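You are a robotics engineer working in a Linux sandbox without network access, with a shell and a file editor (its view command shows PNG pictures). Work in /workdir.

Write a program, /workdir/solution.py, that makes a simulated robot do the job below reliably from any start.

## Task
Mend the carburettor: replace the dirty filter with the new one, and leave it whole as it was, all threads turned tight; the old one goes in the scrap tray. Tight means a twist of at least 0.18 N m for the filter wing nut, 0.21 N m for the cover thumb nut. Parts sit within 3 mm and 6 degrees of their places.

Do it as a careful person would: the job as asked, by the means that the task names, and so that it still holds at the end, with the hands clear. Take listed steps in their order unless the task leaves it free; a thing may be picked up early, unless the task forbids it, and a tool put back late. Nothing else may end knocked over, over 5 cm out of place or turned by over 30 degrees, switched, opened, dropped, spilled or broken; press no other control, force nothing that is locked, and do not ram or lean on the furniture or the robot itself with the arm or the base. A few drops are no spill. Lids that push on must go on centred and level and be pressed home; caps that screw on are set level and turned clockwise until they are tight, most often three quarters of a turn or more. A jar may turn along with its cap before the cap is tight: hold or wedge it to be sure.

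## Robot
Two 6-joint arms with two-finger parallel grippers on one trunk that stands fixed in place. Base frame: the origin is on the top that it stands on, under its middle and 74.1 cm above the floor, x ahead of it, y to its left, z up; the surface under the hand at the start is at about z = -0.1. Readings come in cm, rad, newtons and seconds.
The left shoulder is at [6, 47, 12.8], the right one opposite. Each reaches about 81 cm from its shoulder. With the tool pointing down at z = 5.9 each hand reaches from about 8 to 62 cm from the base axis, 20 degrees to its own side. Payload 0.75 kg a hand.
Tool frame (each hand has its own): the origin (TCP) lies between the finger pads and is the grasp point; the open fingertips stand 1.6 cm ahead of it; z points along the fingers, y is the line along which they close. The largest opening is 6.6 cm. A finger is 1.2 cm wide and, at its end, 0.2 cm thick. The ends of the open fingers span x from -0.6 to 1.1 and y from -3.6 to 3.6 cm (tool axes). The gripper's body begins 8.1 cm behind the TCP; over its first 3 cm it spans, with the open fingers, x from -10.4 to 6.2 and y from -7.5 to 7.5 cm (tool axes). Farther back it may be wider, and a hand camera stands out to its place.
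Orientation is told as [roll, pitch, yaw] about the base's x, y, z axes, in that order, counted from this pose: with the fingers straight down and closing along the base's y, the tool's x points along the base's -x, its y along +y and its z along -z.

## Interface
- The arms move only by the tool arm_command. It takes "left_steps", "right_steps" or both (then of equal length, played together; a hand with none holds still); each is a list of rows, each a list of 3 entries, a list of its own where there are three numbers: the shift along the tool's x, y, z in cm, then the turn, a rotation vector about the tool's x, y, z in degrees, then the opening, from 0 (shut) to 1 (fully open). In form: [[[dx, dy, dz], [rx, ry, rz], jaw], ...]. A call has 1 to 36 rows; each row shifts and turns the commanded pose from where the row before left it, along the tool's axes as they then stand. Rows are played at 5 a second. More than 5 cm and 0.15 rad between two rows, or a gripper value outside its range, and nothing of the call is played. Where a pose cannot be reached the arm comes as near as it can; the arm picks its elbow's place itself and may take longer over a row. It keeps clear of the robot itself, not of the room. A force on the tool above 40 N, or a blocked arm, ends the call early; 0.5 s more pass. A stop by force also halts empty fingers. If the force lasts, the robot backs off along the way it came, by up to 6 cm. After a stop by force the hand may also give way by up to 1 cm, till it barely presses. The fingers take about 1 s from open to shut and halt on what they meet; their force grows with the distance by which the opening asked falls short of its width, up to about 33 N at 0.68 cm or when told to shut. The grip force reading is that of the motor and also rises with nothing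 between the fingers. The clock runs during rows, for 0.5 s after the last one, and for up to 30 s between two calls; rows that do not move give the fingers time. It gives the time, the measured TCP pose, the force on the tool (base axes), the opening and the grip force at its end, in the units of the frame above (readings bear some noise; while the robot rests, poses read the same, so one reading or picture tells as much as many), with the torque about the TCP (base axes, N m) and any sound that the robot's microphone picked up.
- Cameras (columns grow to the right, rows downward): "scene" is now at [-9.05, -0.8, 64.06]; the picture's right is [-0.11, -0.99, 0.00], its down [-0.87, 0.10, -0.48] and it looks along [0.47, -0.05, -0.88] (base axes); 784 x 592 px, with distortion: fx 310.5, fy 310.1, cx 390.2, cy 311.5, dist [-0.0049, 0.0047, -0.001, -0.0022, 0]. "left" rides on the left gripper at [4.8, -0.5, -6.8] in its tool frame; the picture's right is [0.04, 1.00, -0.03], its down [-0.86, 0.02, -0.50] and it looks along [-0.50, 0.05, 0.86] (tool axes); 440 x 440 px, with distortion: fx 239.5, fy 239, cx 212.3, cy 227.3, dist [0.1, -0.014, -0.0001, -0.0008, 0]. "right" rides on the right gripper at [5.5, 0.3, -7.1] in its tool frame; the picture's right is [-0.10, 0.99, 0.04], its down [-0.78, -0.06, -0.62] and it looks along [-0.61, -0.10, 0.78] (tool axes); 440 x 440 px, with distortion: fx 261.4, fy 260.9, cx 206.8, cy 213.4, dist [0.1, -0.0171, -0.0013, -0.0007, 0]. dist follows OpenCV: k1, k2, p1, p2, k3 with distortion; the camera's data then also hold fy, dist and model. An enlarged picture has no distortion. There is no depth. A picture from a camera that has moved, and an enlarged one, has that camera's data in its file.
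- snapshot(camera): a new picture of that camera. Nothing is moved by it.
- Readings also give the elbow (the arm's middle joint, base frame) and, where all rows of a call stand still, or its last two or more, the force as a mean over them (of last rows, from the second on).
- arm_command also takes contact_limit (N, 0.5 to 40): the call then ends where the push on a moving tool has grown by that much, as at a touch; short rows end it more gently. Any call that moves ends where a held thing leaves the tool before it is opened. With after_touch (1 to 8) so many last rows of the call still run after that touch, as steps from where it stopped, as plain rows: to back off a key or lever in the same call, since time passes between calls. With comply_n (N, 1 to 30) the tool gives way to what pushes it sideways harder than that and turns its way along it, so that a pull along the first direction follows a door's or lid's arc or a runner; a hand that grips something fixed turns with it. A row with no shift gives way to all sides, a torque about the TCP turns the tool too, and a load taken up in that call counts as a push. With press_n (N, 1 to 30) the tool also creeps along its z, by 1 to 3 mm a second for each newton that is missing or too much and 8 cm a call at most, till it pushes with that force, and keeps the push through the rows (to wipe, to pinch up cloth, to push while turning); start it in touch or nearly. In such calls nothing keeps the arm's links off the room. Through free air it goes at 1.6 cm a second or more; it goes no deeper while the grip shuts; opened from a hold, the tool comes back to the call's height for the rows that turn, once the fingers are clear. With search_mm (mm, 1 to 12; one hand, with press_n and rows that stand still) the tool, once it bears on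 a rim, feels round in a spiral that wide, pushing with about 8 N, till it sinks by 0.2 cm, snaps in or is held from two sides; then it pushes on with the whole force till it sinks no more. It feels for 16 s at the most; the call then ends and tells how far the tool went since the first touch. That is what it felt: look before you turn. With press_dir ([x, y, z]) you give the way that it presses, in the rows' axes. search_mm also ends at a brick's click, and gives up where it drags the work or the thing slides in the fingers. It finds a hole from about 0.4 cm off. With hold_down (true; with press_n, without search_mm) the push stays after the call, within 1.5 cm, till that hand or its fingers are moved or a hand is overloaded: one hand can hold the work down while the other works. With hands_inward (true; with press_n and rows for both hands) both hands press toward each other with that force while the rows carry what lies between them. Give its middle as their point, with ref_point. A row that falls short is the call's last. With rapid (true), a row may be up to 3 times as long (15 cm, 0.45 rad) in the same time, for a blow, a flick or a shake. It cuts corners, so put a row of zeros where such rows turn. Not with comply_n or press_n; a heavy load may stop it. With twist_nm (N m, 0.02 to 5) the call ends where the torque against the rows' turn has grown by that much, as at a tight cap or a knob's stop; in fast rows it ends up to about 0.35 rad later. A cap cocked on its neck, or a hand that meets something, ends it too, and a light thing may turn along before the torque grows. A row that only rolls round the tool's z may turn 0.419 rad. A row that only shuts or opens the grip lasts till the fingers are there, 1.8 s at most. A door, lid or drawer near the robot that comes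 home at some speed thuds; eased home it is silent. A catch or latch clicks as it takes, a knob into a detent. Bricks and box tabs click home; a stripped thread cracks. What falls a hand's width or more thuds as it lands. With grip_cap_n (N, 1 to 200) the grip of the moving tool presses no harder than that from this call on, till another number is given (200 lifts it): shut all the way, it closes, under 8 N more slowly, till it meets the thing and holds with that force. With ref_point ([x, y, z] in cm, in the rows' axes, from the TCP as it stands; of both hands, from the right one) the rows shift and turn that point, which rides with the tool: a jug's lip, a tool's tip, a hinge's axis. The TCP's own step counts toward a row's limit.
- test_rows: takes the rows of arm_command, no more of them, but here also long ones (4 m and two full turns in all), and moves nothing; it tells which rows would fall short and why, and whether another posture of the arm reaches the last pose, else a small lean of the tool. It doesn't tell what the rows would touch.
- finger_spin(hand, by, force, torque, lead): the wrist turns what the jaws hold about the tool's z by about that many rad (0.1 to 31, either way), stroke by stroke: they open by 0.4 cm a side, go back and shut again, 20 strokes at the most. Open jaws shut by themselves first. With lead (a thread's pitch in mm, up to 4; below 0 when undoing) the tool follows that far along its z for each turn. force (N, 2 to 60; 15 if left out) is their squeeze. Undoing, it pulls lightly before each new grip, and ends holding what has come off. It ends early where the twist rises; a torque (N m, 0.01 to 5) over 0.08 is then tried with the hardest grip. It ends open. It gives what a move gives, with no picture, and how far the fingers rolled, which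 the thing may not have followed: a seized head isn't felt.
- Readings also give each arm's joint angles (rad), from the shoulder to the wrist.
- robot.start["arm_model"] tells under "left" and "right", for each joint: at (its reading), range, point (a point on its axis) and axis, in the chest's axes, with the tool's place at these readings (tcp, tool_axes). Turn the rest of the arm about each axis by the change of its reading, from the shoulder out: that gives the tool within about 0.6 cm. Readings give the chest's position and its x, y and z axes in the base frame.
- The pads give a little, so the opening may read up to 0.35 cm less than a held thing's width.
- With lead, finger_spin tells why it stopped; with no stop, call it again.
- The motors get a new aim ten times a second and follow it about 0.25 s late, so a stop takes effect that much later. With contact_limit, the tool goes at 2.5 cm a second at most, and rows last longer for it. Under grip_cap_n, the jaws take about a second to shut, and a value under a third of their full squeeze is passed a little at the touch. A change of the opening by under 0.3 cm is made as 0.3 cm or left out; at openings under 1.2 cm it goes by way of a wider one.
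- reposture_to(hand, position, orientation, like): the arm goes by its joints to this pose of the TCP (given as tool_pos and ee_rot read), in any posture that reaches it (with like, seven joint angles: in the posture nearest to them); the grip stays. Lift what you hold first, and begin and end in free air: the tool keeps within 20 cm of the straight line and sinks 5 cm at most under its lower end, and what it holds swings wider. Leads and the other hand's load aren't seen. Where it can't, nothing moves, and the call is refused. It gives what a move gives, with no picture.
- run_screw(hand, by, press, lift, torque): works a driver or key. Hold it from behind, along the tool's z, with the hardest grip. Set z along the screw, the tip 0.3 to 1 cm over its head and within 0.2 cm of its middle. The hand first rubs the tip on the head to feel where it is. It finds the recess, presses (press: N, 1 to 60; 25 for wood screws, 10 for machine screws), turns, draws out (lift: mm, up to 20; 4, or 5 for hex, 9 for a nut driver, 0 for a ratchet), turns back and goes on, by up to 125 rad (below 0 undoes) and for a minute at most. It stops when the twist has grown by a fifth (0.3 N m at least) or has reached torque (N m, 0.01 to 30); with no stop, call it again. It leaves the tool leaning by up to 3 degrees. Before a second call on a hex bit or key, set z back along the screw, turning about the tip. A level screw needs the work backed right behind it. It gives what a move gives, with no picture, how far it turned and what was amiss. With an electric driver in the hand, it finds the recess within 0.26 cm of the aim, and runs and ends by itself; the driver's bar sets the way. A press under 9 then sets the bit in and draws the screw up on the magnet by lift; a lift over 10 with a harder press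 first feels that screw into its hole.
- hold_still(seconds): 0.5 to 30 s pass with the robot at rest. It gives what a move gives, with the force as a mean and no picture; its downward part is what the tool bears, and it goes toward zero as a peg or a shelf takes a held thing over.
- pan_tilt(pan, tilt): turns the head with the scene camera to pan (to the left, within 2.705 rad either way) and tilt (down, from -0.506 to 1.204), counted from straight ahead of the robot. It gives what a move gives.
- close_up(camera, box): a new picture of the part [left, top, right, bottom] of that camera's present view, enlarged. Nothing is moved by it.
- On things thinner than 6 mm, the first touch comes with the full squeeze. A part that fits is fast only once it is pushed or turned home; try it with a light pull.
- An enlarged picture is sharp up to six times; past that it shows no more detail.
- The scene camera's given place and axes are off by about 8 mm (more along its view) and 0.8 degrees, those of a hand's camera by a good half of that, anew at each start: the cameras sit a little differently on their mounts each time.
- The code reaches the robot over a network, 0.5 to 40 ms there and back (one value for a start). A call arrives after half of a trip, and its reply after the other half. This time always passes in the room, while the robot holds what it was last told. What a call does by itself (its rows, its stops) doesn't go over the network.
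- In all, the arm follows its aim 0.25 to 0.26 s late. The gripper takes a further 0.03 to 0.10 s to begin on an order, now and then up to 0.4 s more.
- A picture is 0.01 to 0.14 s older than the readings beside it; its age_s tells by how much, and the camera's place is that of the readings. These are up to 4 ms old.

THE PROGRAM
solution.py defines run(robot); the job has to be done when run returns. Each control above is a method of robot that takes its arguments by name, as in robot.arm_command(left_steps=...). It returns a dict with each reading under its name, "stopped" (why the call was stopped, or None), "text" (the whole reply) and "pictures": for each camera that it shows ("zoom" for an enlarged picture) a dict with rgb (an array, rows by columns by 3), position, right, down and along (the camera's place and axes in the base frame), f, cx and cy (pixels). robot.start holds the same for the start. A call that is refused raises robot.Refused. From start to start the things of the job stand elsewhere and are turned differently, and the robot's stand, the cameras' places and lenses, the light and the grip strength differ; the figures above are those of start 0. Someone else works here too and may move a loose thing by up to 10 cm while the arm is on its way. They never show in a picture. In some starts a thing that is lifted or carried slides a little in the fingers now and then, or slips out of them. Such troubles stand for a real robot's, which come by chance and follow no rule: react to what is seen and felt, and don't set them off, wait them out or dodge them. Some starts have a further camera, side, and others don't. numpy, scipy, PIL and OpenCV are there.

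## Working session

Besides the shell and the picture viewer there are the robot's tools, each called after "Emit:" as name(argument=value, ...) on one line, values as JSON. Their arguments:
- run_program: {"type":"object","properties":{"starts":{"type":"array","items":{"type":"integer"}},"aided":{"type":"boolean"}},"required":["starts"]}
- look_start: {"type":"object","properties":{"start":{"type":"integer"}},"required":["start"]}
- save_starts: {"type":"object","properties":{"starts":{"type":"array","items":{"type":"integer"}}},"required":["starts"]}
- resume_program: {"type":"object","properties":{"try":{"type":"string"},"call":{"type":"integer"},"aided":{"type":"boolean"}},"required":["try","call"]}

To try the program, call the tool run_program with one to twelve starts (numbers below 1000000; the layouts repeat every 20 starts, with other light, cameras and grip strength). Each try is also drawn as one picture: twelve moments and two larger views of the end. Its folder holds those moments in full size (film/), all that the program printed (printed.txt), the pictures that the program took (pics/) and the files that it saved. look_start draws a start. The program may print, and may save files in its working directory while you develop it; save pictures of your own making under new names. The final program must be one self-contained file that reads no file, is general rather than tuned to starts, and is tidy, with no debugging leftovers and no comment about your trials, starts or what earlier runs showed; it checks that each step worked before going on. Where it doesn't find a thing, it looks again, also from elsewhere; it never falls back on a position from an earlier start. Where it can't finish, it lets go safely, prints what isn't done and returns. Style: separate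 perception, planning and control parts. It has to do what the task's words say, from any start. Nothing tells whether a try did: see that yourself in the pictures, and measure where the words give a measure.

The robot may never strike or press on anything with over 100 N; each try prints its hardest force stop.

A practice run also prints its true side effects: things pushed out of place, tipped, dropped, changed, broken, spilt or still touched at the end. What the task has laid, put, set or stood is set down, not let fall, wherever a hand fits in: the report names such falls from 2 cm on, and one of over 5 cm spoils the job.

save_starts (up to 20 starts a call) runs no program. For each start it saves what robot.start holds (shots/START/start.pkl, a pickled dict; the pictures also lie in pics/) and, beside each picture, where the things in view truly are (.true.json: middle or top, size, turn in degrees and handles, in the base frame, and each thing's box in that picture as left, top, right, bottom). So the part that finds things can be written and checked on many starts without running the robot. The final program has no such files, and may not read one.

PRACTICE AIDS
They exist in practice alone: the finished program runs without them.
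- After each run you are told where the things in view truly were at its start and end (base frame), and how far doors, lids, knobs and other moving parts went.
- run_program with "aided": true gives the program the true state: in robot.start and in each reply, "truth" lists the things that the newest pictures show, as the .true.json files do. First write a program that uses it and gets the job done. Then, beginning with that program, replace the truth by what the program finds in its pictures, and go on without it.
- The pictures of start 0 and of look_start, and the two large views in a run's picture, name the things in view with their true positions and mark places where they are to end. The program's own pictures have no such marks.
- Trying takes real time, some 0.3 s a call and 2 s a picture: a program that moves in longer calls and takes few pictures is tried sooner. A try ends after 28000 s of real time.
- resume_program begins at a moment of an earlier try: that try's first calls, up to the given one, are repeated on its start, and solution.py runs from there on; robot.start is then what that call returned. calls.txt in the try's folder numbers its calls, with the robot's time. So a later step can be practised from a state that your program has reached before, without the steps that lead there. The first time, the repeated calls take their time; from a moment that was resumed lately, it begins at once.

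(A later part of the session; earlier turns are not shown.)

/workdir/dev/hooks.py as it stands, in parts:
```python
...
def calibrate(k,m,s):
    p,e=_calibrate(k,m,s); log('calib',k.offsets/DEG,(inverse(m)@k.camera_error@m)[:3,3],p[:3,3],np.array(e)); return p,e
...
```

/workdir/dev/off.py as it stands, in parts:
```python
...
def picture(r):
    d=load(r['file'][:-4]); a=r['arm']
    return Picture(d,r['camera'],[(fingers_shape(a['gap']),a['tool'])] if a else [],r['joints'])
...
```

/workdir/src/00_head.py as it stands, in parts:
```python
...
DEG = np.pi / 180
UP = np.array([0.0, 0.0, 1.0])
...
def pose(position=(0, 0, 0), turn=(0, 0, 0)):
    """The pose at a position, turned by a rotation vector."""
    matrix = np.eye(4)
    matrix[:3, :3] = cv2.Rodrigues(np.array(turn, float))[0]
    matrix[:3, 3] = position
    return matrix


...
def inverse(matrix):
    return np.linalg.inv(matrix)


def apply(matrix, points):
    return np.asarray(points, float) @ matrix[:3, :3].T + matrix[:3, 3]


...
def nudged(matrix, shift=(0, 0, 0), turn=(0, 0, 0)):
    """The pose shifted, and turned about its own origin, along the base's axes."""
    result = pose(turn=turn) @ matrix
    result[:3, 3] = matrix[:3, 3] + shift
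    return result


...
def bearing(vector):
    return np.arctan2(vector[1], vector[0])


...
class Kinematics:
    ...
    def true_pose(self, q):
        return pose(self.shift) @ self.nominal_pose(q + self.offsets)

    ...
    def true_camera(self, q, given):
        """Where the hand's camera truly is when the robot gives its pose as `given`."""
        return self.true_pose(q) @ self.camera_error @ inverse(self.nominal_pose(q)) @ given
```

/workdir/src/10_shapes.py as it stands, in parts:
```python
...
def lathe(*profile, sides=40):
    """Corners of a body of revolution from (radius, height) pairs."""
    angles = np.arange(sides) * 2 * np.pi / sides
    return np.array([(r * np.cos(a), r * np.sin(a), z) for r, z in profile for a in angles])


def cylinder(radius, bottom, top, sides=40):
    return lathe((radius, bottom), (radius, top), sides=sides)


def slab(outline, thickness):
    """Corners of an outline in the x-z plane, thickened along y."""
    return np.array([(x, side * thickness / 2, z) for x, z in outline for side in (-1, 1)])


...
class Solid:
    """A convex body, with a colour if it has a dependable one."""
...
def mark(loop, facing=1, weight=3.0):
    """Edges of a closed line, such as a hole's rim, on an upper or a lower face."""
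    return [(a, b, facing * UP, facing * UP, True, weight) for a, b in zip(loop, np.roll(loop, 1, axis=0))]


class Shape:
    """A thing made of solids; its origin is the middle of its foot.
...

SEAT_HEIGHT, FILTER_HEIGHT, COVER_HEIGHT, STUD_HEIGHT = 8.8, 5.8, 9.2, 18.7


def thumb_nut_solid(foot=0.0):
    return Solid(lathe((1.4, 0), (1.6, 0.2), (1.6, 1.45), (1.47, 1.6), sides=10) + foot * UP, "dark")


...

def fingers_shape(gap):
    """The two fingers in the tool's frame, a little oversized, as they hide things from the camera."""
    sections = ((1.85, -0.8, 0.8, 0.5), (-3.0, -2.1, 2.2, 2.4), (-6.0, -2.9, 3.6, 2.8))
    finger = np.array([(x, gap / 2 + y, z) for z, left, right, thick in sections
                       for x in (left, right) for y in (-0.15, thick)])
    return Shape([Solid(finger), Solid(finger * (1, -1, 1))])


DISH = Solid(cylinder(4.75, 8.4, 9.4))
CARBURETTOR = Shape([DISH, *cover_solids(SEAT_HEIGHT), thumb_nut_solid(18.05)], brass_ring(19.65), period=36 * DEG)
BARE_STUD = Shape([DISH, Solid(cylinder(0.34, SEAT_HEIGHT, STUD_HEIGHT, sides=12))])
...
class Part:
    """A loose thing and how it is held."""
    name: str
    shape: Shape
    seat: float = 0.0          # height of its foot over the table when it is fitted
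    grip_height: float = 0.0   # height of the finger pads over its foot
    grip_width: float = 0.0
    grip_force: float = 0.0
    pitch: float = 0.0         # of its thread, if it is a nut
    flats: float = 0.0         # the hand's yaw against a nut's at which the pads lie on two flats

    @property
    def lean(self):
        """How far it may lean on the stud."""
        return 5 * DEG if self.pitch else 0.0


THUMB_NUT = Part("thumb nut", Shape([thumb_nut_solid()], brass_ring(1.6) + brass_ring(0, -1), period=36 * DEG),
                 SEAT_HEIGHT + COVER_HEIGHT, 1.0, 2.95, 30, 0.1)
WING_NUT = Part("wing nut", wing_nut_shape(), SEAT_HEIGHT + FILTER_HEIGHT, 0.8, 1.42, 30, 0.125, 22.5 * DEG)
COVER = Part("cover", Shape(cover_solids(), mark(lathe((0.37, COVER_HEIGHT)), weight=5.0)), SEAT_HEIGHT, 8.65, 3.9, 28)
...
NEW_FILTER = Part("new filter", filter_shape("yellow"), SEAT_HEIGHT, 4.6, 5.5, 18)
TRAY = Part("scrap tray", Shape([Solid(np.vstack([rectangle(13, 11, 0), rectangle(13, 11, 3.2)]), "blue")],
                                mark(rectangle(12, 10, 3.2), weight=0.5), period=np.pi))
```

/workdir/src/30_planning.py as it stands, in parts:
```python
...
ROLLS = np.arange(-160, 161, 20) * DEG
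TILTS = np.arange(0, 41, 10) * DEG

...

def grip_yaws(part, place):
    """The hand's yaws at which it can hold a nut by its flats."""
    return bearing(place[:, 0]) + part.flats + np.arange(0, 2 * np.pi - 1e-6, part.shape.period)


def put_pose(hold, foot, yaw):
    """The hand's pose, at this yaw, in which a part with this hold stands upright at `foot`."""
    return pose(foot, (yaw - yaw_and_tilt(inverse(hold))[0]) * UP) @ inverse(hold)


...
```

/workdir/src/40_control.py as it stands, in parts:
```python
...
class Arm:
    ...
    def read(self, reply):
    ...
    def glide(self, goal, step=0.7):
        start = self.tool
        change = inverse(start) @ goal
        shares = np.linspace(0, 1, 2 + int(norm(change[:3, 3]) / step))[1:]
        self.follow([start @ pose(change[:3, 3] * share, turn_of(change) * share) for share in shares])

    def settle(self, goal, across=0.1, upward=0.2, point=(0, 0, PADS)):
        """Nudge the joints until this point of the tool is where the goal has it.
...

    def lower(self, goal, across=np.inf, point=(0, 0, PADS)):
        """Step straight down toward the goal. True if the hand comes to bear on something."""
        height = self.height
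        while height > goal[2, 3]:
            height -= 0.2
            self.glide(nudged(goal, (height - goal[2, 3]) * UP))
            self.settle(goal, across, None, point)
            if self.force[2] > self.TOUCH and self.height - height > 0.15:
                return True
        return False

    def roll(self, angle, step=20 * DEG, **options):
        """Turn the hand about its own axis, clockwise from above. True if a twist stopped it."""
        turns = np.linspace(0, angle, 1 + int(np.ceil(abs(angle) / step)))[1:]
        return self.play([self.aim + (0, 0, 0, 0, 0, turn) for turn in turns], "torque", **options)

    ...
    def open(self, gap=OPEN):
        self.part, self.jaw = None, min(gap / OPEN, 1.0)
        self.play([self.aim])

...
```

```bash
cd /workdir && cat src/45_skills.py src/50_job.py; cat dev/hooks.py dev/build.sh
```

```text
class Worker:
    """What one arm can do at the bench."""

    REST = (24, 0, 18)   # from the shoulder: clear of the bench and of the mast camera's view

    def __init__(self, arm, world):
        self.arm, self.world = arm, world

    def planner(self, *ignore):
        return Planner(self.arm.kinematics, self.world.obstacles(ignore))

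    # ---- going and looking

    def travel(self, goal):
        arm = self.arm
        if not arm.aim_known:
            arm.anchor()
        load = apply(arm.hold, BULKS[arm.part].corners) if arm.part else ()
        arm.follow(Planner(arm.kinematics, self.world.obstacles(), arm.gap, load).route(arm.tool, goal))

    def rest(self):
        self.travel(hand_pose(self.arm.kinematics.shoulder + self.REST, 0))

    def reachable(self, tool, lean=25 * DEG):
        tool = self.planner().within_reach(tool, lean)
        if tool is None:
            raise Trouble("the hand cannot reach that far")
        return tool

    def sight(self, part, guess, radius, **options):
        """Where the hand's camera sees a thing near the guess, or None."""
        arm, blockers = self.arm, self.world.blockers(part)
        if arm.part and arm.part is not part:
            blockers.append((arm.part.shape, arm.tool @ arm.hold))
        picture = arm.look(apply(guess, part.shape.middle), 0.65 * part.shape.size + radius, blockers)
        sighting = locate(picture, part.shape, guess, radius, **options)
        return sighting and sighting.place

    def sight_fitted(self, part):
        """Where a part sits on the stud, or None."""
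        heights = np.arange(-0.3, (STUD_HEIGHT - part.seat if part.pitch else 1.5) + 0.2, 0.15)
        return self.sight(part, self.world.seat(part), 0.15, freedom=ON_STUD, heights=heights, least=0.3)

    def calibrate(self, views):
        """Calibrate the arm on the closed carburettor and return where it finds that."""
        arm, place, sightings = self.arm, self.world.carburettor, []
        for tool in self.planner().viewpoints(arm.mount, self.world.axis + 17 * UP, 2 * views):
            self.travel(tool)
            doubt = 1.5 if len(sightings) > 2 else 4.0
            picture = arm.look(apply(place, 16 * UP), 6 + doubt)
            sighting = locate(picture, CARBURETTOR, place, doubt, ROUGHLY_STANDING, 0.3, (-0.3 * doubt, 0, 0.3 * doubt))
            if sighting:
                sightings.append(sighting)
                place, errors = calibrate(arm.kinematics, arm.mount, sightings)
                if max(errors) > 3:
                    del sightings[np.argmax(errors)]
                elif len(sightings) == views:
                    return place
        raise Trouble(f"the {arm.name} hand's camera does not make out the carburettor")

    # ---- taking

    def site_of(self, part):
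        if part in self.world.fitted:
            return stud_site(self.world, part)
        return Site(self.world.places[part][:3, 3])

    def hover_over(self, part, tilt=0.0):
        """Hover over a part until it is seen where expected. Returns its place and the pose to grip it in."""
        world = self.world
        self.arm.open()
        for _ in range(4):
            site = self.site_of(part)
            guess = world.places.get(part)
            yaws = grip_yaws(part, guess) if part.pitch and not site.on else None
            yaw = self.planner(part, site.on).best_yaw(part, site, tilt, yaws)
            if yaw is None:
                raise Trouble(f"no room to take the {part.name}")
            self.travel(hover_pose(grip_pose(part, site.foot, yaw, tilt)))
            if site.on:
                place = self.sight_fitted(part)
            else:
                place = self.sight(part, guess, 2.0)
                world.places[part] = place
            if place is None:
                world.places.pop(part, None)
                raise Trouble(f"the {part.name} is not where it was")
            if part.pitch:
                yaw += wrap(grip_yaws(part, place)[0] - yaw, part.shape.period)
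            grip = grip_pose(part, place[:3, 3], yaw, tilt)
            if site.on or norm(place[:2, 3] - site.foot[:2]) < 0.5 and abs(wrap(yaw - yaw_and_tilt(self.arm.tool)[0])) < 0.35:
                return place, grip
        raise Trouble(f"the {part.name} does not keep still")

    def clasp(self, part, place, grip):
        arm, grip = self.arm, self.reachable(grip, part.lean)
        arm.glide(grip)
        arm.settle(grip, *((0.04, 0.08) if part.pitch else (0.12, 0.15)))
        arm.shut(part.grip_force)
        if abs(arm.gap - part.grip_width) > 0.25:
            raise Trouble(f"the fingers missed the {part.name}")
        arm.part, arm.hold = part, inverse(arm.tool) @ place

    def lift(self, site):
        """Lift the held part clear of where it stands."""
        arm, part = self.arm, self.arm.part
        self.world.places.pop(part, None)
        goal = nudged(arm.tool, (site.foot[2] + site.lift - (arm.tool @ arm.hold)[2, 3]) * UP)
        arm.glide(self.reachable(goal, part.lean + 2 * DEG), 0.4)
        if part in self.world.fitted:
            self.world.fitted.remove(part)

    def take(self, part, tilt):
        place, grip = self.hover_over(part, tilt)
        self.clasp(part, place, grip)
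        self.lift(self.site_of(part))

    def check_hold(self):
        """See how the held part lies in the fingers."""
        arm = self.arm
        place = self.sight(arm.part, arm.tool @ arm.hold, 0.6, freedom=IN_HAND, heights=(-0.6, -0.3, 0, 0.3), turned=False)
        if place is None:
            raise Trouble(f"the {arm.part.name} lies askew in the fingers")
        arm.hold = inverse(arm.tool) @ place

    # ---- putting

    def carry_to(self, site, yaw=None):
        """Bring the held part upright over a site. Returns the hand's pose for having it there."""
        arm = self.arm
        if yaw is None:
            yaw = self.planner(site.on).best_yaw(arm.part, site, yaw_and_tilt(inverse(arm.hold))[1])
        if yaw is None:
            raise Trouble(f"no room to put the {arm.part.name}")
        self.travel(nudged(put_pose(arm.hold, site.foot, yaw), site.lift * UP))
        self.check_hold()
        return put_pose(arm.hold, site.foot, yaw)

    def let_go(self):
        self.arm.relax()
        self.arm.open()
        self.arm.glide(self.reachable(hover_pose(self.arm.tool)))

    def set_down(self, site):
        arm, part = self.arm, self.arm.part
        goal = self.carry_to(site)
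        arm.glide(self.reachable(nudged(goal, 0.6 * UP)))
        if not arm.lower(nudged(goal, -1.2 * UP)) or abs(arm.height - goal[2, 3]) > 0.6:
            raise Trouble(f"the {part.name} does not come to stand")
        self.world.places[part] = arm.tool @ arm.hold
        self.let_go()

    def park(self):
        """Set the held part down on a free spot of the table."""
        part, planner = self.arm.part, self.planner()
        tilt = yaw_and_tilt(inverse(self.arm.hold))[1]
        for site in free_spots(self.world, part, planner, (self.world.axis + self.arm.kinematics.shoulder) / 2):
            if planner.best_yaw(part, site, tilt) is not None:
                return self.set_down(site)
        raise Trouble(f"no free spot for the {part.name}")

    def slip_on(self, slack, yaw=None):
        """Lower the held part onto the stud until it rests within `slack` of its seat."""
        arm, part = self.arm, self.arm.part
        site = stud_site(self.world, part)
        goal = self.carry_to(site, yaw)
        hole = apply(arm.hold, (COVER_HEIGHT - 0.5 if part is COVER else 0) * UP)
        arm.settle(self.reachable(nudged(goal, (site.lift - 0.5) * UP)), 0.05, 0.2, hole)
        for _ in range(3):
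            arm.lower(nudged(goal, -0.8 * UP), 0.05, hole)
            if arm.height < goal[2, 3] + slack:
                return
            arm.feel_in()
        raise Trouble(f"the {part.name} does not go down on the stud")

    def fit(self):
        part = self.arm.part
        self.slip_on(0.35)
        self.world.fitted.append(part)
        self.let_go()
        self.check_seated(part)

    def check_seated(self, part):
        place = self.sight_fitted(part)
        if place is None or abs(place[2, 3] - self.world.seat(part)[2, 3]) > 0.3:
            raise Trouble(f"the {part.name} is not down on its seat")

    # ---- nuts

    def strokes(self, part, way):
        """Grip the nut on the stud again and again; yields how far it may then be turned (`way` 1 is clockwise)."""
        arm, seat = self.arm, self.world.seat(part)[:3, 3]
        low, high = self.planner(STUD).stroke(part, self.site_of(part))
        place, _ = self.hover_over(part)
        rise, spin = place[2, 3] - seat[2], bearing(place[:, 0])
        for _ in range(24):
            place = pose(seat + max(rise, 0) * UP, spin * UP)
            yaws = low + (grip_yaws(part, place) - low) % (2 * np.pi)
            yaw = way * max(way * yaws[yaws <= high])
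            grip = grip_pose(part, place[:3, 3], yaw)
            arm.roll(arm.kinematics.true_joints(grip)[5] - arm.joints[5])
            self.clasp(part, place, grip)
            before = arm.joints[5]
            yield yaw - (low if way > 0 else high)
            turned = arm.joints[5] - before
            rise, spin = rise - part.pitch * turned / (2 * np.pi), spin - turned
            arm.relax()
            arm.open(5.3)
        raise Trouble(f"the {part.name} turns without end")

    def unscrew(self, part):
        for angle in self.strokes(part, -1):
            self.arm.roll(angle, 12 * DEG)
            if self.arm.tug():
                return self.lift(self.site_of(part))

    def start_thread(self):
        """Set the held nut on the stud and turn it until the thread holds it."""
        arm, part = self.arm, self.arm.part
        site = stud_site(self.world, part)
        low, high = self.planner(STUD).stroke(part, site)
        for _ in range(3):
            self.slip_on(1.3, high)
            arm.roll(high - low, 12 * DEG)
            if not arm.tug():
                self.world.fitted.append(part)
                return self.let_go()
            self.lift(site)
        raise Trouble(f"the thread of the {part.name} does not take")

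    def tighten(self, part):
        arm, drag = self.arm, []
        for angle in self.strokes(part, 1):
            end = arm.joints[5] + angle
            if not arm.roll(angle - 20 * DEG, 6 * DEG, twist_nm=0.2):
                drag.append(abs(arm.twist))
                continue
            wanted = TIGHT + (np.median(drag) if drag else 0.15)
            for _ in range(30):
                if abs(arm.twist) > wanted or arm.joints[5] > end:
                    break
                arm.roll(2 * DEG)
            tight = abs(arm.twist) > wanted
            self.let_go()
            if not tight:
                raise Trouble(f"the {part.name} is not tight yet")
            return self.check_seated(part)


# ======================================================================================
# The job
# ======================================================================================

class Job:
    def __init__(self, robot):
        arms = [Arm(robot, name) for name in ("left", "right")]
        self.world = World([arm.kinematics.shoulder for arm in arms])
        self.workers = [Worker(arm, self.world) for arm in arms]
        self.scene = SceneCamera(robot)

    @property
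    def fitter(self):
        return self.workers[0]

    def survey(self):
        world = self.world
        for worker in self.workers:
            worker.rest()
        for pan in (0, 0.4, -0.4):
            leaflet = locate(self.scene.turn(pan, 1.0), LEAFLET, pose((40, 0, 0)), 35, ROUGHLY_STANDING, 1.0)
            if leaflet:
                world.leaflet = leaflet.place
                picture = self.scene.look(20 * heading(2 * pan), 33)
                carburettor = locate(picture, CARBURETTOR, pose((20, 0, 0)), 35, step=0.5, allowed=world.before_leaflet)
                if carburettor:
                    world.carburettor, world.fitted = carburettor.place, [DIRTY_FILTER, WING_NUT, COVER, THUMB_NUT]
                    return
        raise Trouble("the carburettor is not to be seen")

    def calibrate(self):
        world = self.world
        self.workers.sort(key=lambda worker: norm(worker.arm.kinematics.shoulder - world.axis))
        fitter, helper = self.workers
        place = fitter.calibrate(9)
        shift = place[:3, 3] - world.axis
        world.carburettor, world.leaflet = place, nudged(world.leaflet, shift)
        self.scene.shift = self.scene.shift + shift
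        fitter.rest()
        helper.arm.kinematics.shift += world.axis - helper.calibrate(5)[:3, 3]
        helper.rest()

    def views(self, part):
        world = self.world
        blockers = world.blockers(part)
        for worker in self.workers:
            worker.rest()
        yield self.scene.look(20 * heading(0), 33, blockers)
        for tool in self.fitter.planner().viewpoints(self.fitter.arm.mount, world.axis + 17 * UP, 6):
            self.fitter.travel(tool)
            yield self.fitter.arm.look(world.axis, np.inf, blockers)

    def find(self, part):
        world = self.world
        if part in world.places or part in world.fitted:
            return
        for picture in self.views(part):
            sighting = locate(picture, part.shape, pose((20, 0, world.axis[2])), 42, allowed=world.before_leaflet, least=0.5)
            if sighting:
                world.places[part] = sighting.place
                return
        raise Trouble(f"the {part.name} is not to be seen")

    def engage(self, worker):
        for other in self.workers:
            if other is not worker:
                other.rest()
        return worker

    def fetch(self, part, goal, workers):
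        """Get the part into the hand of one of these workers that can bring it to the goal; returns that worker."""
        world = self.world
        source = self.fitter.site_of(part)
        for worker in workers:
            tilt = carry_tilt(world, worker.arm.kinematics, part, [source, goal], TILTS[:1] if part.pitch else TILTS)
            if tilt is not None:
                self.engage(worker).take(part, tilt)
                return worker
        for spot in free_spots(world, part, self.fitter.planner(part), (source.foot + goal.foot) / 2):
            for first, second in (self.workers, self.workers[::-1]):
                tilt = carry_tilt(world, first.arm.kinematics, part, [spot, source])
                if tilt is not None and second in workers and carry_tilt(world, second.arm.kinematics, part, [spot, goal], TILTS[:3]) is not None:
                    self.engage(first).take(part, tilt)
                    first.set_down(spot)
                    return self.fetch(part, goal, [second])
        raise Trouble(f"the {part.name} is out of reach")

    def take_off(self, part):
        if part.pitch:
            self.engage(self.fitter).unscrew(part)
        else:
            self.fetch(part, stud_site(self.world, part), [self.fitter])
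        self.fitter.park()

    def scrap(self, part):
        worker = self.fetch(part, tray_site(self.world), self.workers)
        worker.carry_to(tray_site(self.world))
        place = worker.sight(TRAY, self.world.places[TRAY], 3.0, least=0.3)
        if place is None:
            raise Trouble("the tray has been moved")
        self.world.places[TRAY] = place
        worker.set_down(tray_site(self.world))

    def put_on(self, part):
        self.fetch(part, stud_site(self.world, part), [self.fitter])
        if part.pitch:
            self.fitter.start_thread()
            self.fitter.tighten(part)
        else:
            self.fitter.fit()

    def do(self):
        self.survey()
        self.calibrate()
        self.find(TRAY)
        self.find(NEW_FILTER)
        for part in (THUMB_NUT, COVER, WING_NUT):
            self.take_off(part)
        self.scrap(DIRTY_FILTER)
        for part in (NEW_FILTER, WING_NUT, COVER, THUMB_NUT):
            self.put_on(part)
        self.fitter.rest()


def run(robot):
    try:
        Job(robot).do()
    except Trouble as trouble:
        print("Not done:", trouble)

# ---- development hooks (never part of the final program)
import pickle, time, traceback
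np.set_printoptions(precision=2,suppress=True,linewidth=220)
_LOG=open('log.txt','w'); _S=dict(depth=0,calls=0,zooms=0,clock=0,recs=[],truth={},new={},plays=[],quiet=0,job=None)
import re
def log(*a):
    t=''.join(f" <T {k.replace('filter ','').replace('cover t','t')[:5]} {v[0]} y{v[1]:.0f} t{v[2]}>" for k,v in _S['new'].items()); _S['new'].clear()
    print(f"{_S['calls']:4d} {_S['clock']:4.0f} "+' '*_S['depth']+re.sub(' +',' ',' '.join(map(str,a))+t).replace('[ ','[').replace(' ]',']'),file=_LOG,flush=True)
def _ps(m): 
    return f"{m[:3,3]} yaw {bearing(m[:,0])/DEG:.0f} lean {np.arcsin(np.clip(m[:2,2],-1,1))/DEG}{'' if m[2,2]>0 else ' v'}"
def _s(x):
    if isinstance(x,Part): return x.name
    if isinstance(x,np.ndarray) and x.shape==(4,4): return _ps(x)
    if isinstance(x,Site): return f"Site{x.foot}"
    if isinstance(x,Worker): return x.arm.name
    if isinstance(x,(float,np.floating)): return f"{x:.2f}"
    if isinstance(x,(tuple,list)): return '('+', '.join(map(_s,x))+')'
    if callable(x): return getattr(x,'__name__','f')
    return str(x)[:80]
def _arm(a):
    t=a.tool; y,ti=yaw_and_tilt(t); w=_S['job'].world
    rel=apply(t,(0,0,PADS))-(w.axis if w.carburettor is not None else 0)
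    return f"| {a.name[0]} {rel} y{y/DEG:.0f} t {ti/DEG:.1f} F {a.force} M {a.twist:.2f} gap {a.gap:.2f}"+(f" foot {(t@a.hold)[:3,3]-w.axis}" if a.part else '')
def _wrap(cls,name,after=True,before=True):
    f=getattr(cls,name,None)
    if f is None: return
    def g(self,*a,**k):
        if cls is Job: _S['job']=self
        if before: log(name,*map(_s,a))
        _S['depth']+=1; c=_S['calls']; q=_S['quiet']; _S['quiet']+=name=='lower'
        try: r=f(self,*a,**k)
        except Exception as e:
            if not getattr(e,'_seen',0):
                log('!!',name,type(e).__name__,e); e._seen=1; _S.setdefault('troubles',[]).append(f"{_S['calls']}:{e}"[:70])
                if not isinstance(e,Trouble): log(traceback.format_exc())
            raise
        finally: _S['depth']-=1; _S['quiet']=q
        if after and not q: log('=' if before else '.',name,f"({_S['calls']-c})",'' if r is None else _s(r),_arm(self) if cls is Arm else '')
        return r
    g.__name__=name
    setattr(cls,name,g)
for n in 'anchor settle lower roll tug feel_in shut'.split(): _wrap(Arm,n,before=False)
for n,f in list(vars(Worker).items()):
    if callable(f) and n not in ('__init__','planner','reachable','site_of','sight','sight_fitted','strokes','travel','rest','clasp','check_hold'): _wrap(Worker,n,after=False)
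for n in ('travel','clasp','check_hold'): _wrap(Worker,n,after=False,before=False)
_read=Arm.read
def _read2(self,r):
    _read(self,r)
    if hasattr(self,'aim'): _S['plays'].append((_S['calls'],self.name,self.aim.copy(),self.joints.copy(),self.force,self.twist,self.gap,self.aim_known,self.tool,dict(_S['truth']),r.get(self.name+'_moment')))
Arm.read=_read2
for n,f in list(vars(Job).items()):
    if callable(f) and n not in ('__init__','views','engage'): _wrap(Job,n,after=False)
_names={id(v):k for k,v in list(globals().items()) if isinstance(v,Shape)}; _names.update({id(v.shape):k for k,v in list(globals().items()) if isinstance(v,Part)})
def _rec(picture,shape,guess,r,note):
    nm=_names.get(id(shape),'?'); arm=getattr(picture,'arm',None); w=_S['job'].world
    _S['recs'].append(dict(zoom=picture.zoom,call=_S['calls'],shape=nm,guess=guess,place=r and r.place,score=r and r.score,camera=picture.camera,joints=picture.joints,arm=arm,axis=None if w.carburettor is None else w.axis.copy(),note=note))
    pickle.dump(_S['recs'],open('recs.pkl','wb'))
    extra=''
    if r and arm and arm['held']==nm: extra=' HOLD '+_ps(inverse(arm['tool'])@r.place)
    log(note,f'#{picture.zoom}',nm,'none' if not r else f"{r.score:.2f} d {r.place[:3,3]-guess[:3,3]} {_ps(r.place)}"+extra)
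_locate=locate
def locate(picture,shape,guess,*a,**k):
    t=time.process_time(); r=_locate(picture,shape,guess,*a,**k); _rec(picture,shape,guess,r,f'locate[{time.process_time()-t:.1f}s]'); return r
_calibrate=calibrate
def calibrate(k,m,s):
    p,e=_calibrate(k,m,s); log('calib',k.offsets/DEG,(inverse(m)@k.camera_error@m)[:3,3],p[:3,3],np.array(e)); return p,e
def _look(cls):
    f=cls.look
    def g(self,*a,**k):
        p=f(self,*a,**k); p.zoom=_S['calls']
        if cls is Arm: p.arm=dict(name=self.name,mount=self.mount,tool=self.tool,gap=self.gap,held=self.part and _names[id(self.part.shape)],shoulder=self.kinematics.shoulder)
        return p
    cls.look=g
_look(Arm); _look(SceneCamera)
class _Robot:
    def __init__(s,r): s.r=r; s.start=r.start; s.Refused=r.Refused; s.peak=0
    def __getattr__(s,n):
        def g(**k):
            _S['calls']+=1
            r=getattr(s.r,n)(**k); _S['clock']=r.get('clock',_S['clock'])
            if r.get('stopped'): log('STOP',r['stopped'][:150])
            for l in r.get('text','').splitlines():
                if 'sound' in l.lower() or 'heard' in l.lower() or 'microphone' in l.lower(): log('SOUND',l[:200])
            for h in ('left','right'):
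                if h+'_ft_force' in r:
                    F=norm(r[h+'_ft_force']); s.peak=max(s.peak,F)
                    if F>25: log('FORCE',h,r[h+'_ft_force'])
            for t in r.get('truth') or []:
                if 'centre' in t:
                    v=(t['centre'],t.get('yaw'),t.get('tilt'))
                    if _S['truth'].get(t['name'])!=v: _S['truth'][t['name']]=v; _S['new'][t['name']]=v
            return r
        return g
_run=run
def run(robot):
    R=_Robot(robot); t=time.process_time()
    try: _run(R)
    finally: pickle.dump(_S['plays'],open('plays.pkl','wb')); print('peak',round(R.peak),'cpu',round(time.process_time()-t),_S.get('troubles',''))
#!/bin/sh
cd /workdir && cat src/*.py dev/hooks.py $1 > solution.py && python -m py_compile solution.py
```

```bash
cd /workdir && ls; ls runs | tail -50 | tr '\n' ' '; cat dev/off.py; cat dev/show.py; cat dev/plays.py; ls runs/024*; cut -c1-200 runs/024_start122*/log.txt 2>/dev/null | head -5
```

```text
__pycache__
dev
pics
runs
shots
solution.py
src
start0
006_start14 006_start6 007_start0 008_start0 009_start0 010_start0 011_start0 012_start0 013_start0 014_start0 015_start0 016_start0 016_start6 017_start0 017_start6 018_start0 018_start6 018_start7 019_start0 019_start7 020_start0 020_start12 020_start8 021_start100 021_start101 021_start102 021_start103 021_start104 021_start105 021_start106 021_start107 021_start108 021_start109 022_start110 022_start111 022_start112 022_start113 022_start114 022_start115 022_start116 022_start117 022_start118 022_start119 023_start120 024_start120 024_start121 024_start122 024_start128 025_start122 026_start122 # offline helpers: library + picture loading + overlays
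import glob,os,sys,json,pickle,time
for _f in sorted(glob.glob('/workdir/src/*.py')): exec(compile(open(_f).read(),_f,'exec'))
np.set_printoptions(precision=2,suppress=True,linewidth=200)
sys.path.insert(0,'/workdir/dev'); from mont import mont
def load(path):
    d=json.load(open(path+'.json')); d['rgb']=cv2.imread(path+'.png')[...,::-1].copy(); return d
def overlay(pic,items,text='',up=1):
    im=cv2.resize((255*(pic.rgb[...,::-1]/255)**.8).astype(np.uint8),None,fx=up,fy=up)
    for shape,place,*c in items:
        P,N,_=pic.outline(shape,place,260)
        for u in pic.project(apply(place,P)): cv2.circle(im,tuple((((u+.5)*up-.5)*16).astype(int)),14,c[0] if c else (0,255,0),-1,cv2.LINE_AA,4)
    cv2.putText(im,text,(4,im.shape[0]-8),0,.55*im.shape[1]/440,(0,255,255),2); return im

def recs(run):
    run=glob.glob(f'/workdir/runs/{run}')[0]
    R=pickle.load(open(run+'/recs.pkl','rb'))
    calls=[int(l.split()[0]) for l in open(run+'/calls.txt') if 'close_up' in l]
    files=sorted(glob.glob(run+'/pics/*_zoom.png'),key=lambda f:int(os.path.basename(f).split('_')[0]))
    fmap=dict(zip(calls,files))
    for r in R:
        r['file']=fmap.get(r['zoom']); r['run']=run
        g=globals().get(r['shape']); r['S']=getattr(g,'shape',g)
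    return R
def picture(r):
    d=load(r['file'][:-4]); a=r['arm']
    return Picture(d,r['camera'],[(fingers_shape(a['gap']),a['tool'])] if a else [],r['joints'])
def plot(series,out='/tmp/m.png',W=1500,H=170,x=None):
    im=np.full((H*len(series),W,3),255,np.uint8)
    for k,(name,ys) in enumerate(series):
        ys=np.atleast_2d(ys); lo,hi=np.nanpercentile(ys,.5),np.nanpercentile(ys,99.5); lo,hi=lo-.1*(hi-lo),hi+.1*(hi-lo)
        xs=np.arange(ys.shape[1]) if x is None else np.array(x); X=lambda v:int(60+(v-xs.min())/(np.ptp(xs))*(W-70)); Y=lambda v:int(k*H+H-(np.clip(v,lo,hi)-lo)/(hi-lo)*H)
        cv2.line(im,(0,k*H),(W,k*H),(0,0,0)); cv2.line(im,(60,Y(0)),(W,Y(0)),(180,180,180))
        for t in np.linspace(xs.min(),xs.max(),13): cv2.putText(im,f'{t:.0f}',(X(t),k*H+H-3),0,.35,(0,0,0))
        for y,c in zip(ys,[(255,0,0),(0,0,255),(0,160,0)]):
            for a,b in zip(xs,y):
                if np.isfinite(b): cv2.circle(im,(X(a),Y(b)),2,c,-1)
        cv2.putText(im,name,(2,k*H+H//2),0,.45,(0,0,0)); cv2.putText(im,f'{hi:.2f}',(2,k*H+14),0,.45,(0,0,0)); cv2.putText(im,f'{lo:.2f}',(2,k*H+H-4),0,.45,(0,0,0))
    cv2.imwrite(out,im)
def torques(K,q,F,M):
    T=K.nominal_pose(q); J=jacobian(lambda v:np.r_[K.nominal_pose(v)[:3,3]/100,turn_of(K.nominal_pose(v)@inverse(T))],q)
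    return -J.T@np.r_[F,M]
exec(open('/workdir/dev/off.py').read())
# show.py RUN COLS SIZE [shape names or zoom numbers]
R=recs(sys.argv[1]); sel=sys.argv[4:]; raw='raw' in sel; sel=[s for s in sel if s!='raw']; ims=[]
for r in R:
    if sel and r['shape'] not in sel and str(r['zoom']) not in sel: continue
    p=picture(r); ok=r['place'] is not None
    ims.append(overlay(p,[] if raw or r['S'] is None else [(r['S'],r['place'],(0,255,0)) if ok else (r['S'],r['guess'],(0,0,255))],f"{r['zoom']} {r['shape']} {r['score'] or 0:.2f}",max(1,int(sys.argv[3])/p.rgb.shape[1])))
mont(ims,'/tmp/m.png',int(sys.argv[2]),int(sys.argv[3]))
exec(open('/workdir/dev/off.py').read())
P=pickle.load(open(glob.glob(f'/workdir/runs/{sys.argv[1]}/plays.pkl')[0],'rb'))
a,b=map(int,sys.argv[2:4]); last=None
np.set_printoptions(precision=1)
for c,n,aim,q,F,M,gap,known,tool,T,mom in P:
    if a<=c<=b and last: print(c,'daim',(aim-last[0])*1e3,'dq',(q-last[1])*1e3,'lead',(aim-q-Arm.sag(q))*1e3,'F',F,'p',np.round(apply(tool,(0,0,PADS)),2).tolist(),gap)
    last=aim,q
runs/024_start120:
calls.txt
film
film.png
log.txt
pics
plays.pkl
printed.txt
recs.pkl
solution.py

runs/024_start121:
calls.txt
film
film.png
log.txt
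pics
plays.pkl
printed.txt
recs.pkl
solution.py

runs/024_start122:
calls.txt
film
film.png
log.txt
pics
plays.pkl
printed.txt
recs.pkl
solution.py

runs/024_start128:
calls.txt
film
film.png
log.txt
pics
plays.pkl
printed.txt
recs.pkl
solution.py
 0 0 do
 0 0 survey
 1 1 . anchor (1) | l [30. 46.95 32.36] y-0 t -1.0 F [-1.5 0.5 -2.6] M 0.00 gap 6.60 <T new f [29.7, -1.9, 2.3] y-44 t0> <T cover [18.1, 6.9, 12.9] y-86 t0> <T thumb [18.1, 6.9, 18.3] y-86 t0> <T scra
 3 2 . anchor (1) | r [26.18 -12.22 32.88] y0 t -0.6 F [-3. -5.6 -5.6] M 0.03 gap 6.60
 6 10 locate[2.1s] #6 LEAFLET 0.79 d [0.93 12.72 0.7] [40.93 12.72 0.7] yaw 7 lean [-2.59 -3.91]
```

View /workdir/start0/pics/000_scene.png

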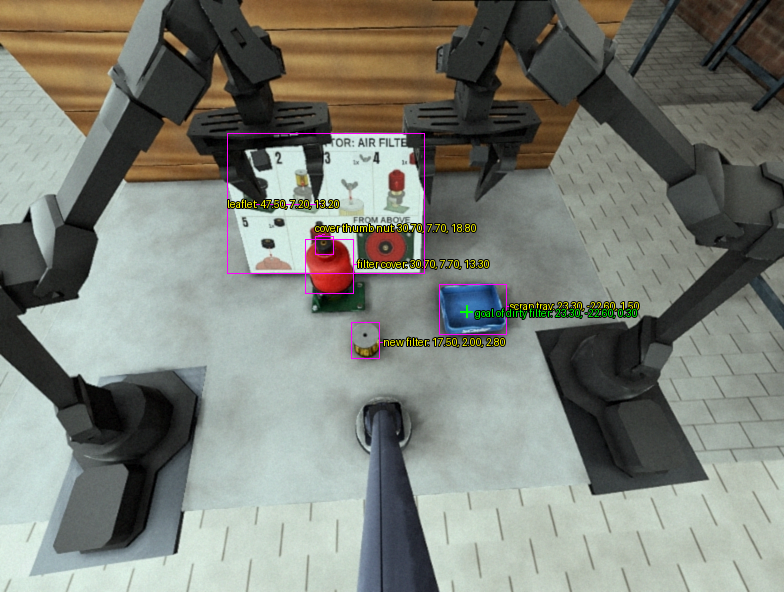

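```bash
cd /workdir && grep -v -E "settle|anchor|roll|tug|shut|calib " runs/024_start122/log.txt | cut -c1-190 | tail -75; cat runs/024_start122/printed.txt
```

```text
 222 505 carry_to Site[21.78 -15.06 -0.21] <T dirty [18.1, 7.0, 22.2] y-86 t2>
 224 510 locate[0.0s] #224 DIRTY_FILTER 0.88 d [0.02 0.16 0.15] [21.72 -14.67 4.96] yaw 2 lean [0.12 -2.76] HOLD [1.71 0.01 4.98] yaw 101 lean [-22.88 -0.38] v <T dirty [21.2, -14.9, 7.8] y-
 225 510 locate[0.4s] #225 TRAY 0.58 d [0.26 0.09 -0.05] [22.03 -14.97 -0.66] yaw 177 lean [-0.02 -0.05]
 225 510 set_down Site[22.03 -14.97 -0.26]
 225 510 carry_to Site[22.03 -14.97 -0.26]
 227 511 locate[0.0s] #227 DIRTY_FILTER 0.85 d [-0. 0.01 -0.03] [21.88 -14.58 3.72] yaw 2 lean [-0.19 -1.15] HOLD [1.73 0.01 5.] yaw 101 lean [-22.95 -0.42] v <T dirty [21.3, -14.7, 6.6] y-9
 237 520 . lower (9) True | l [3.64 -22.47 4.89] y-76 t 25.0 F [1.7 -5.8 10.7] M -0.01 gap 5.37 foot [3.66 -22.64 0.44] <T dirty [21.6, -15.5, 2.7] y-90 t0> <T scrap [21.4, -15.2, 1.0] y180 
 237 520 let_go
 240 524 put_on new filter
 240 524 fetch new filter Site[18.5 7.09 8.18] (left)
 241 525 take new filter 0.00
 241 525 hover_over new filter 0.00
 244 531 locate[0.0s] #244 NEW_FILTER 0.88 d [-0.02 0.16 -0.04] [30.18 -1.68 -0.66] yaw 0 lean [0.12 0.01]
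 255 540 lift Site[30.18 -1.68 -0.66]
 256 543 fit <T new f [29.5, -1.7, 4.8] y-44 t0>
 256 543 slip_on 0.35
 256 543 carry_to Site[18.5 7.09 8.18] None
 258 549 locate[0.0s] #258 NEW_FILTER 0.65 d [0.07 -0.04 -0.14] [18.61 7.29 18.9] yaw -68 lean [-0.02 -1.09] HOLD [-0.11 0. 5.59] yaw 175 lean [-0.82 -0.24] v <T new f [18.2, 7.2, 21.9] y-11
 601 792 . lower (334) False | l [-0.04 0.14 13.38] y-73 t 2.1 F [0.2 -5.7 6.7] M -0.01 gap 5.38 foot [0.02 -0.13 8.7] <T new f [18.1, 7.0, 11.1] y-118 t0>
 601 792 let_go
 604 797 check_seated new filter
 605 797 locate[0.0s] #605 NEW_FILTER 0.75 d [0. 0.01 -0.03] [18.5 7.1 8.15] yaw -2 lean [0.01 0.02]
 605 797 put_on wing nut
 605 797 fetch wing nut Site[18.5 7.09 13.98] (left)
 606 798 take wing nut 0.00
 606 798 hover_over wing nut 0.00
 609 803 locate[0.3s] #609 WING_NUT 0.77 d [0.03 -0.03 0.02] [6.03 17.99 -0.61] yaw 68 lean [-0.17 0.18]
 613 808 lift Site[6.03 17.99 -0.61]
 614 811 start_thread <T wing [5.7, 18.3, 3.0] y-113 t0>
 614 811 slip_on 1.30 1.53
 614 811 carry_to Site[18.5 7.09 13.98] 1.53
 617 824 locate[0.0s] #617 WING_NUT 0.78 d [0.4 0.03 -0.02] [19.05 7.55 19.03] yaw -116 lean [0.26 -0.44] HOLD [-0.17 -0.02 1.66] yaw 23 lean [-0.36 -0.39] v <T wing [18.6, 7.3, 19.9] y65 t0
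 722 898 . lower (97) True | l [-0. -0.21 16.09] y87 t -0.9 F [0.5 -2. 8.3] M 0.00 gap 1.38 foot [0.04 -0.05 15.32] <T wing [18.1, 6.9, 15.6] y64 t0>
 725 906 let_go
 728 911 tighten wing nut
 728 911 hover_over wing nut
 732 923 locate[0.1s] #732 WING_NUT 0.51 d [0.01 -0.02 0.79] [18.51 7.06 14.77] yaw 106 lean [0.02 0.03]
 933 1169 STOP stopped in row 12 (left hand): the torque grew by the amount asked; the commanded pose is now the measured one
 957 1186 let_go
 960 1190 check_seated wing nut
 961 1190 locate[0.2s] #961 WING_NUT 0.72 d [-0.03 -0.02 0.13] [18.47 7.07 14.11] yaw 56 lean [0.01 0.01]
 961 1190 put_on cover
 961 1190 fetch cover Site[18.5 7.09 8.18] (left)
 962 1191 take cover 0.00
 962 1191 hover_over cover 0.00
 966 1200 locate[0.0s] #966 COVER 0.92 d [0.02 -0. 0.02] [24.18 29.83 -0.68] yaw 27 lean [-0.27 0.35]
 968 1204 lift Site[24.18 29.83 -0.68]
 969 1206 fit <T cover [24.0, 29.7, 7.1] y124 t0>
 969 1206 slip_on 0.35
 969 1206 carry_to Site[18.5 7.09 8.18] None
 971 1212 locate[0.0s] #971 COVER 0.80 d [0.01 0.08 0.] [18.33 7.1 19.17] yaw -1 lean [0.62 -1.05] HOLD [0.01 -0.04 9.46] yaw 108 lean [-0.05 0.15] v <T cover [18.0, 6.9, 23.8] y95 t1>
1085 1293 . lower (109) True | l [0.04 -0.02 17.4] y-73 t 0.5 F [1.5 -3.2 12.9] M -0.10 gap 3.80 foot [0.02 -0.09 8.84] <T cover [18.1, 6.9, 12.8] y94 t0>
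1085 1293 let_go
1088 1298 check_seated cover
1089 1298 locate[0.0s] #1089 COVER 0.82 d [0.01 0.02 0.17] [18.5 7.11 8.35] yaw 0 lean [0.04 0.08]
1089 1298 put_on thumb nut
1089 1298 fetch thumb nut Site[18.5 7.09 17.38] (left)
1090 1299 take thumb nut 0.00
1090 1299 hover_over thumb nut 0.00
1093 1304 locate[0.2s] #1093 THUMB_NUT 0.68 d [0.09 -0.01 0.04] [12.17 23.91 -0.6] yaw 36 lean [-0.37 0.54]
1101 1312 lift Site[12.17 23.91 -0.6]
1102 1314 start_thread <T thumb [12.0, 23.8, 3.3] y-88 t0>
1102 1314 slip_on 1.30 1.53
1102 1314 carry_to Site[18.5 7.09 17.38] 1.53
1105 1330 locate[0.0s] #1105 THUMB_NUT 0.82 d [-0.08 0.1 -0.05] [18.35 7.16 19.21] yaw -130 lean [0.24 -0.77] HOLD [-0.05 -0.01 1.89] yaw 37 lean [0.98 -0.38] v <T thumb [17.9, 6.9, 20.1] y1
1113 1335 . lower (7) True | l [-0.01 -0.03 19.58] y87 t -1.3 F [1.7 -2.5 11.1] M -0.06 gap 2.89 foot [0.01 0. 18.59] <T thumb [18.1, 6.9, 18.8] y106 t0>
1116 1342 let_go
1119 1347 tighten thumb nut
1119 1347 hover_over thumb nut
1123 1359 locate[0.1s] #1123 THUMB_NUT 0.73 d [0. 0.01 0.63] [18.5 7.09 18.] yaw 24 lean [0.02 0.02]
1182 1483 STOP stopped in row 12 (left hand): the torque grew by the amount asked; the commanded pose is now the measured one <T thumb [18.1, 6.9, 18.2] y-44 t0>
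1184 1485 let_go
1187 1488 check_seated thumb nut
1188 1488 locate[0.1s] #1188 THUMB_NUT 0.75 d [0.09 -0.02 0.42] [18.59 7.06 17.8] yaw -3 lean [-0.03 0.02]
1188 1488 !! check_seated Trouble the thumb nut is not down on its seat
Not done: the thumb nut is not down on its seat
peak 23 cpu 22 ['1188:the thumb nut is not down on its seat']
```

```bash
cd /workdir && cat > dev/ed.py <<'EOF'
# tiny editing helper: sub(file, old, new); block(file, start, end, new)
def _p(f):
    import glob; return glob.glob(f'/workdir/src/{f}*.py')[0] if f[0].isdigit() else f
def sub(f,old,new):
    p=_p(f); s=open(p).read(); assert s.count(old)==1,(s.count(old),old); open(p,'w').write(s.replace(old,new))
def block(f,start,end,new):
    p=_p(f); s=open(p).read(); assert s.count(start)==1,(s.count(start),start); a=s.index(start); b=s.index(end,a+len(start)) if end else len(s)
    open(p,'w').write(s[:a]+new+s[b:])
EOF
git init -q 2>/dev/null; git add src dev 2>/dev/null; git commit -qm wip 2>/dev/null; cp -r src /tmp/src_v1
python - <<'EOF'
exec(open('/workdir/dev/ed.py').read())
block('10','def thumb_nut_solid','def fingers_shape','''def thumb_nut_solids(foot=0.0):
    return [Solid(lathe((1.5, 0.25), (1.59, 0.33), (1.59, 1.52), (1.42, 1.6), sides=10) + foot * UP, "dark"),
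            Solid(cylinder(1.245, foot, foot + 0.5))]


def brass_ring(height, facing=1):
    return mark(lathe((0.535, height)), facing) + mark(lathe((0.335, height)), facing, 1.5)


def cover_solids(foot=0.0):
    return [Solid(lathe((4.3, 0), (4.3, 6.7), (4.2, 7.12), (3.9, 7.38), (2.0, 7.6)) + foot * UP, "red"),
            Solid(lathe((2.0, 7.6), (2.0, 9.1), (1.9, COVER_HEIGHT)) + foot * UP)]


def filter_shape(colour):
    return Shape([Solid(cylinder(2.8, 0, 0.5)), Solid(cylinder(2.7, 0.4, 5.4), colour),
                  Solid(cylinder(2.8, 5.3, FILTER_HEIGHT))], mark(lathe((0.45, FILTER_HEIGHT)), weight=5.0))


def wing_nut_shape():
    wing = slab([(0.7, 0.15), (0.9, 0.15), (1.7, 0.7), (1.9, 1.25), (1.8, 1.6), (1.4, 1.7), (1, 1.5), (0.7, 0.9)], 0.3)
    return Shape([Solid(cylinder(0.8, 0, 0.8)), Solid(wing), Solid(wing * (-1, 1, 1))],
                 mark(lathe((0.425, 0.8))) + mark(lathe((0.425, 0)), -1), period=np.pi)


''')
sub('10','DISH = Solid(cylinder(4.75, 8.4, 9.4))','DISH = Solid(cylinder(4.72, 8.4, 9.4))')
sub('10','thumb_nut_solid(18.05)], brass_ring(19.65), period=36 * DEG)','*thumb_nut_solids(18.03)], brass_ring(19.63), period=36 * DEG)')
sub('10','Shape([thumb_nut_solid()], ','Shape(thumb_nut_solids(), ')
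sub('10','''    pitch: float = 0.0 ''','''    holes: tuple = (0.0,)      # heights over its foot of the holes that the stud must find
    pitch: float = 0.0 ''')
sub('10','1.0, 2.95, 30, 0.1)','1.05, 2.95, FULL_GRIP, pitch=0.1)')
block('10','WING_NUT = Part(','TRAY = Part(','''WING_NUT = Part("wing nut", wing_nut_shape(), SEAT_HEIGHT + FILTER_HEIGHT, 0.85, 1.42, FULL_GRIP,
                pitch=0.125, flats=22.5 * DEG)
COVER = Part("cover", Shape(cover_solids(), mark(lathe((0.36, COVER_HEIGHT)), weight=5.0)),
             SEAT_HEIGHT, 8.65, 3.9, 28, holes=(8.75,))
DIRTY_FILTER = Part("dirty filter", filter_shape("dark"), SEAT_HEIGHT, 4.6, 5.5, 18, holes=(0.0, 5.3))
NEW_FILTER = replace(DIRTY_FILTER, name="new filter", shape=filter_shape("yellow"))
''')
sub('10','''8.8, 5.8, 9.2, 18.7
''','''8.8, 5.8, 9.2, 18.7
FINGERTIPS = np.array([0.0, 0.0, 1.6])   # in the tool's frame
FULL_GRIP = 200                          # N: a cap that leaves the grip its whole strength
''')

block('20','def calibrate(','',''' def calibrate(kinematics, mount, sightings, touch=None):
    """Fit an arm's joint offsets and its camera's seat to sightings of the closed carburettor.

    `touch` are the joints at which the fingertips touched its top.
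    Returns the carburettor's place and each sighting's median misfit in pixels.
    """
    spread = np.r_[np.array([1, 1, 4, 4, 3]) * DEG, [0.4] * 3, [0.6 * DEG] * 3, [3.0] * 3]
    first = sightings[0].place[:3, 3]
    yaws = [bearing(sighting.place[:, 0]) for sighting in sightings]

    def adopt(x):
        offsets, seat, lean, moved = np.split(x * spread, [5, 8, 11])
        kinematics.offsets = np.r_[0, offsets]
        kinematics.camera_error = mount @ pose(seat, lean) @ inverse(mount)
        foot = first + moved
        return foot, [s.misfit(pose(foot, yaw * UP), kinematics.true_camera(s.picture.joints, s.picture.given))
                      for s, yaw in zip(sightings, yaws)]

    def residuals(x, softness):
        foot, misfits = adopt(x)
        misfit = np.concatenate(misfits)
        gap = 0 if touch is None else apply(kinematics.true_pose(touch), FINGERTIPS)[2] - foot[2] - CARBURETTOR.height
        return np.r_[0.5 * misfit / (1 + (misfit / softness) ** 2) ** 0.4, x, gap / 0.002]

    x = np.zeros(len(spread))
    for softness in (50.0, 1.0):
        x = least_squares(residuals, x, args=(softness,), max_nfev=20).x
    foot, misfits = adopt(x)
    return pose(foot, yaws[-1] * UP), [np.median(np.abs(misfit)) for misfit in misfits]
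'''[1:])

sub('30','TILTS = np.arange(0, 41, 10) * DEG','TILTS = np.arange(0, 31, 10) * DEG')
block('30','def grip_yaws','def put_pose','''def grip_yaws(part, place, way=1):
    """The hand's yaws for holding a nut by its flats, so that the fingers lie behind any wings when it turns that way."""
    return bearing(place[:, 0]) - way * part.flats + np.arange(0, 2 * np.pi - 1e-6, part.shape.period)


''')

block('40','    def lower(','    def roll(','''    def lower(self, goal, beyond, narrows=()):
        """Step straight down to the goal and at most `beyond` past it. True if the hand comes to bear on something.

        `narrows` are pairs of a rise over the goal and a point of the tool that is centred with care near that rise.
        """
        rise = self.height - goal[2, 3]
        while rise > -beyond:
            distance, point = min(((abs(rise - level - 0.3), point) for level, point in narrows), default=(np.inf, None),
                                  key=lambda pair: pair[0])
            rise -= 0.2 if distance < 0.7 or rise < 0.8 else 0.5
            self.glide(nudged(goal, rise * UP))
            if narrows:
                self.settle(goal, 0.06 if distance < 0.7 else 0.18, None, point)
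            if self.force[2] > self.TOUCH and self.height - goal[2, 3] - rise > 0.15:
                return True
        return False

''')
EOF
grep -n "calib " runs/024_start12*/log.txt | awk -F: '{print $1, $3}' | cut -c1-210 | awk 'NR%14==9 || NR%14==0'; grep "CARBURETTOR" runs/024_start12*/log.txt | awk '{print $7}' | tr '\n' ' '
```

```text
runs/024_start120/log.txt  32 124 calib [0. 0.16 0.08 -3.06 -2.22 0.2] [0.48 0.18 0.41] [30.82 6.97 -0.34] [0.65 0.49 0.52 0.68 0.45 0.61 0.58 0.89 0.94]
runs/024_start120/log.txt  47 183 calib [0. 0.05 -0.29 2.48 -2.1 0.49] [0.47 -0.33 0.12] [30.77 8.23 0.17] [0.78 0.33 0.74 0.45 0.38]
runs/024_start121/log.txt  32 108 calib [0. 0.15 0.34 -5.19 -0.49 -0.24] [0.27 -0.01 -0.5] [27.01 11.65 -0.94] [1.66 0.77 1.18 0.83 0.87 0.69 1.08 0.81 0.65]
runs/024_start121/log.txt  44 140 calib [0. 1.36 0.21 -2.84 -0.03 -2.44] [0.32 -0.02 0.07] [28.66 12.3 -1.95] [1.13 2.88 1.05 1.08 1.32]
runs/024_start122/log.txt  41 144 calib [0. -0.25 0.49 1.39 -0.94 -1.95] [-0.22 0.07 -0.21] [18.5 7.12 -0.52] [0.74 1.15 0.53 0.7 0.6 0.28 0.72]
runs/024_start122/log.txt  61 216 calib [0. 1.58 -0.32 0.17 -0.12 -3.8] [0.38 0.41 0.17] [17.74 7.6 -1.33] [0.57 0.31 3.14]
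runs/024_start128/log.txt  22 56 calib [0. 0.37 -0.94 0.42 3.64 1.47] [-0.13 -0.06 0.54] [28.7 -1.16 0.2] [0.32 0.31 2.42 0.36 0.43]
runs/024_start128/log.txt  44 156 calib [0. 0.17 0.11 1.89 1.77 0.35] [-0.02 0.04 0.01] [30.27 0.64 -1.22] [0.46]
0.71 0.81 0.75 0.68 0.84 0.84 0.76 0.78 0.81 0.81 0.62 0.73 0.63 0.80 0.80 0.69 0.67 0.67 0.80 0.72 0.74 0.85 0.73 0.84 0.78 0.58 0.69 0.70 0.82 0.73 0.79 0.77 0.46 0.48 none none none none 0.52 0.84 0.48 0.75 0.81 0.86 0.82 0.84 0.49 none none 0.84 0.45 0.85 0.84 0.82 0.74 0.83 none 0.41 0.79 0.51 0.81 0.83 0.85 none 0.84 0.84 0.78 0.88 none 0.70 0.86 0.76 0.72 
```

```bash
cd /workdir && python dev/show.py 024_start122 6 260 CARBURETTOR
```

```text
(no output)
```

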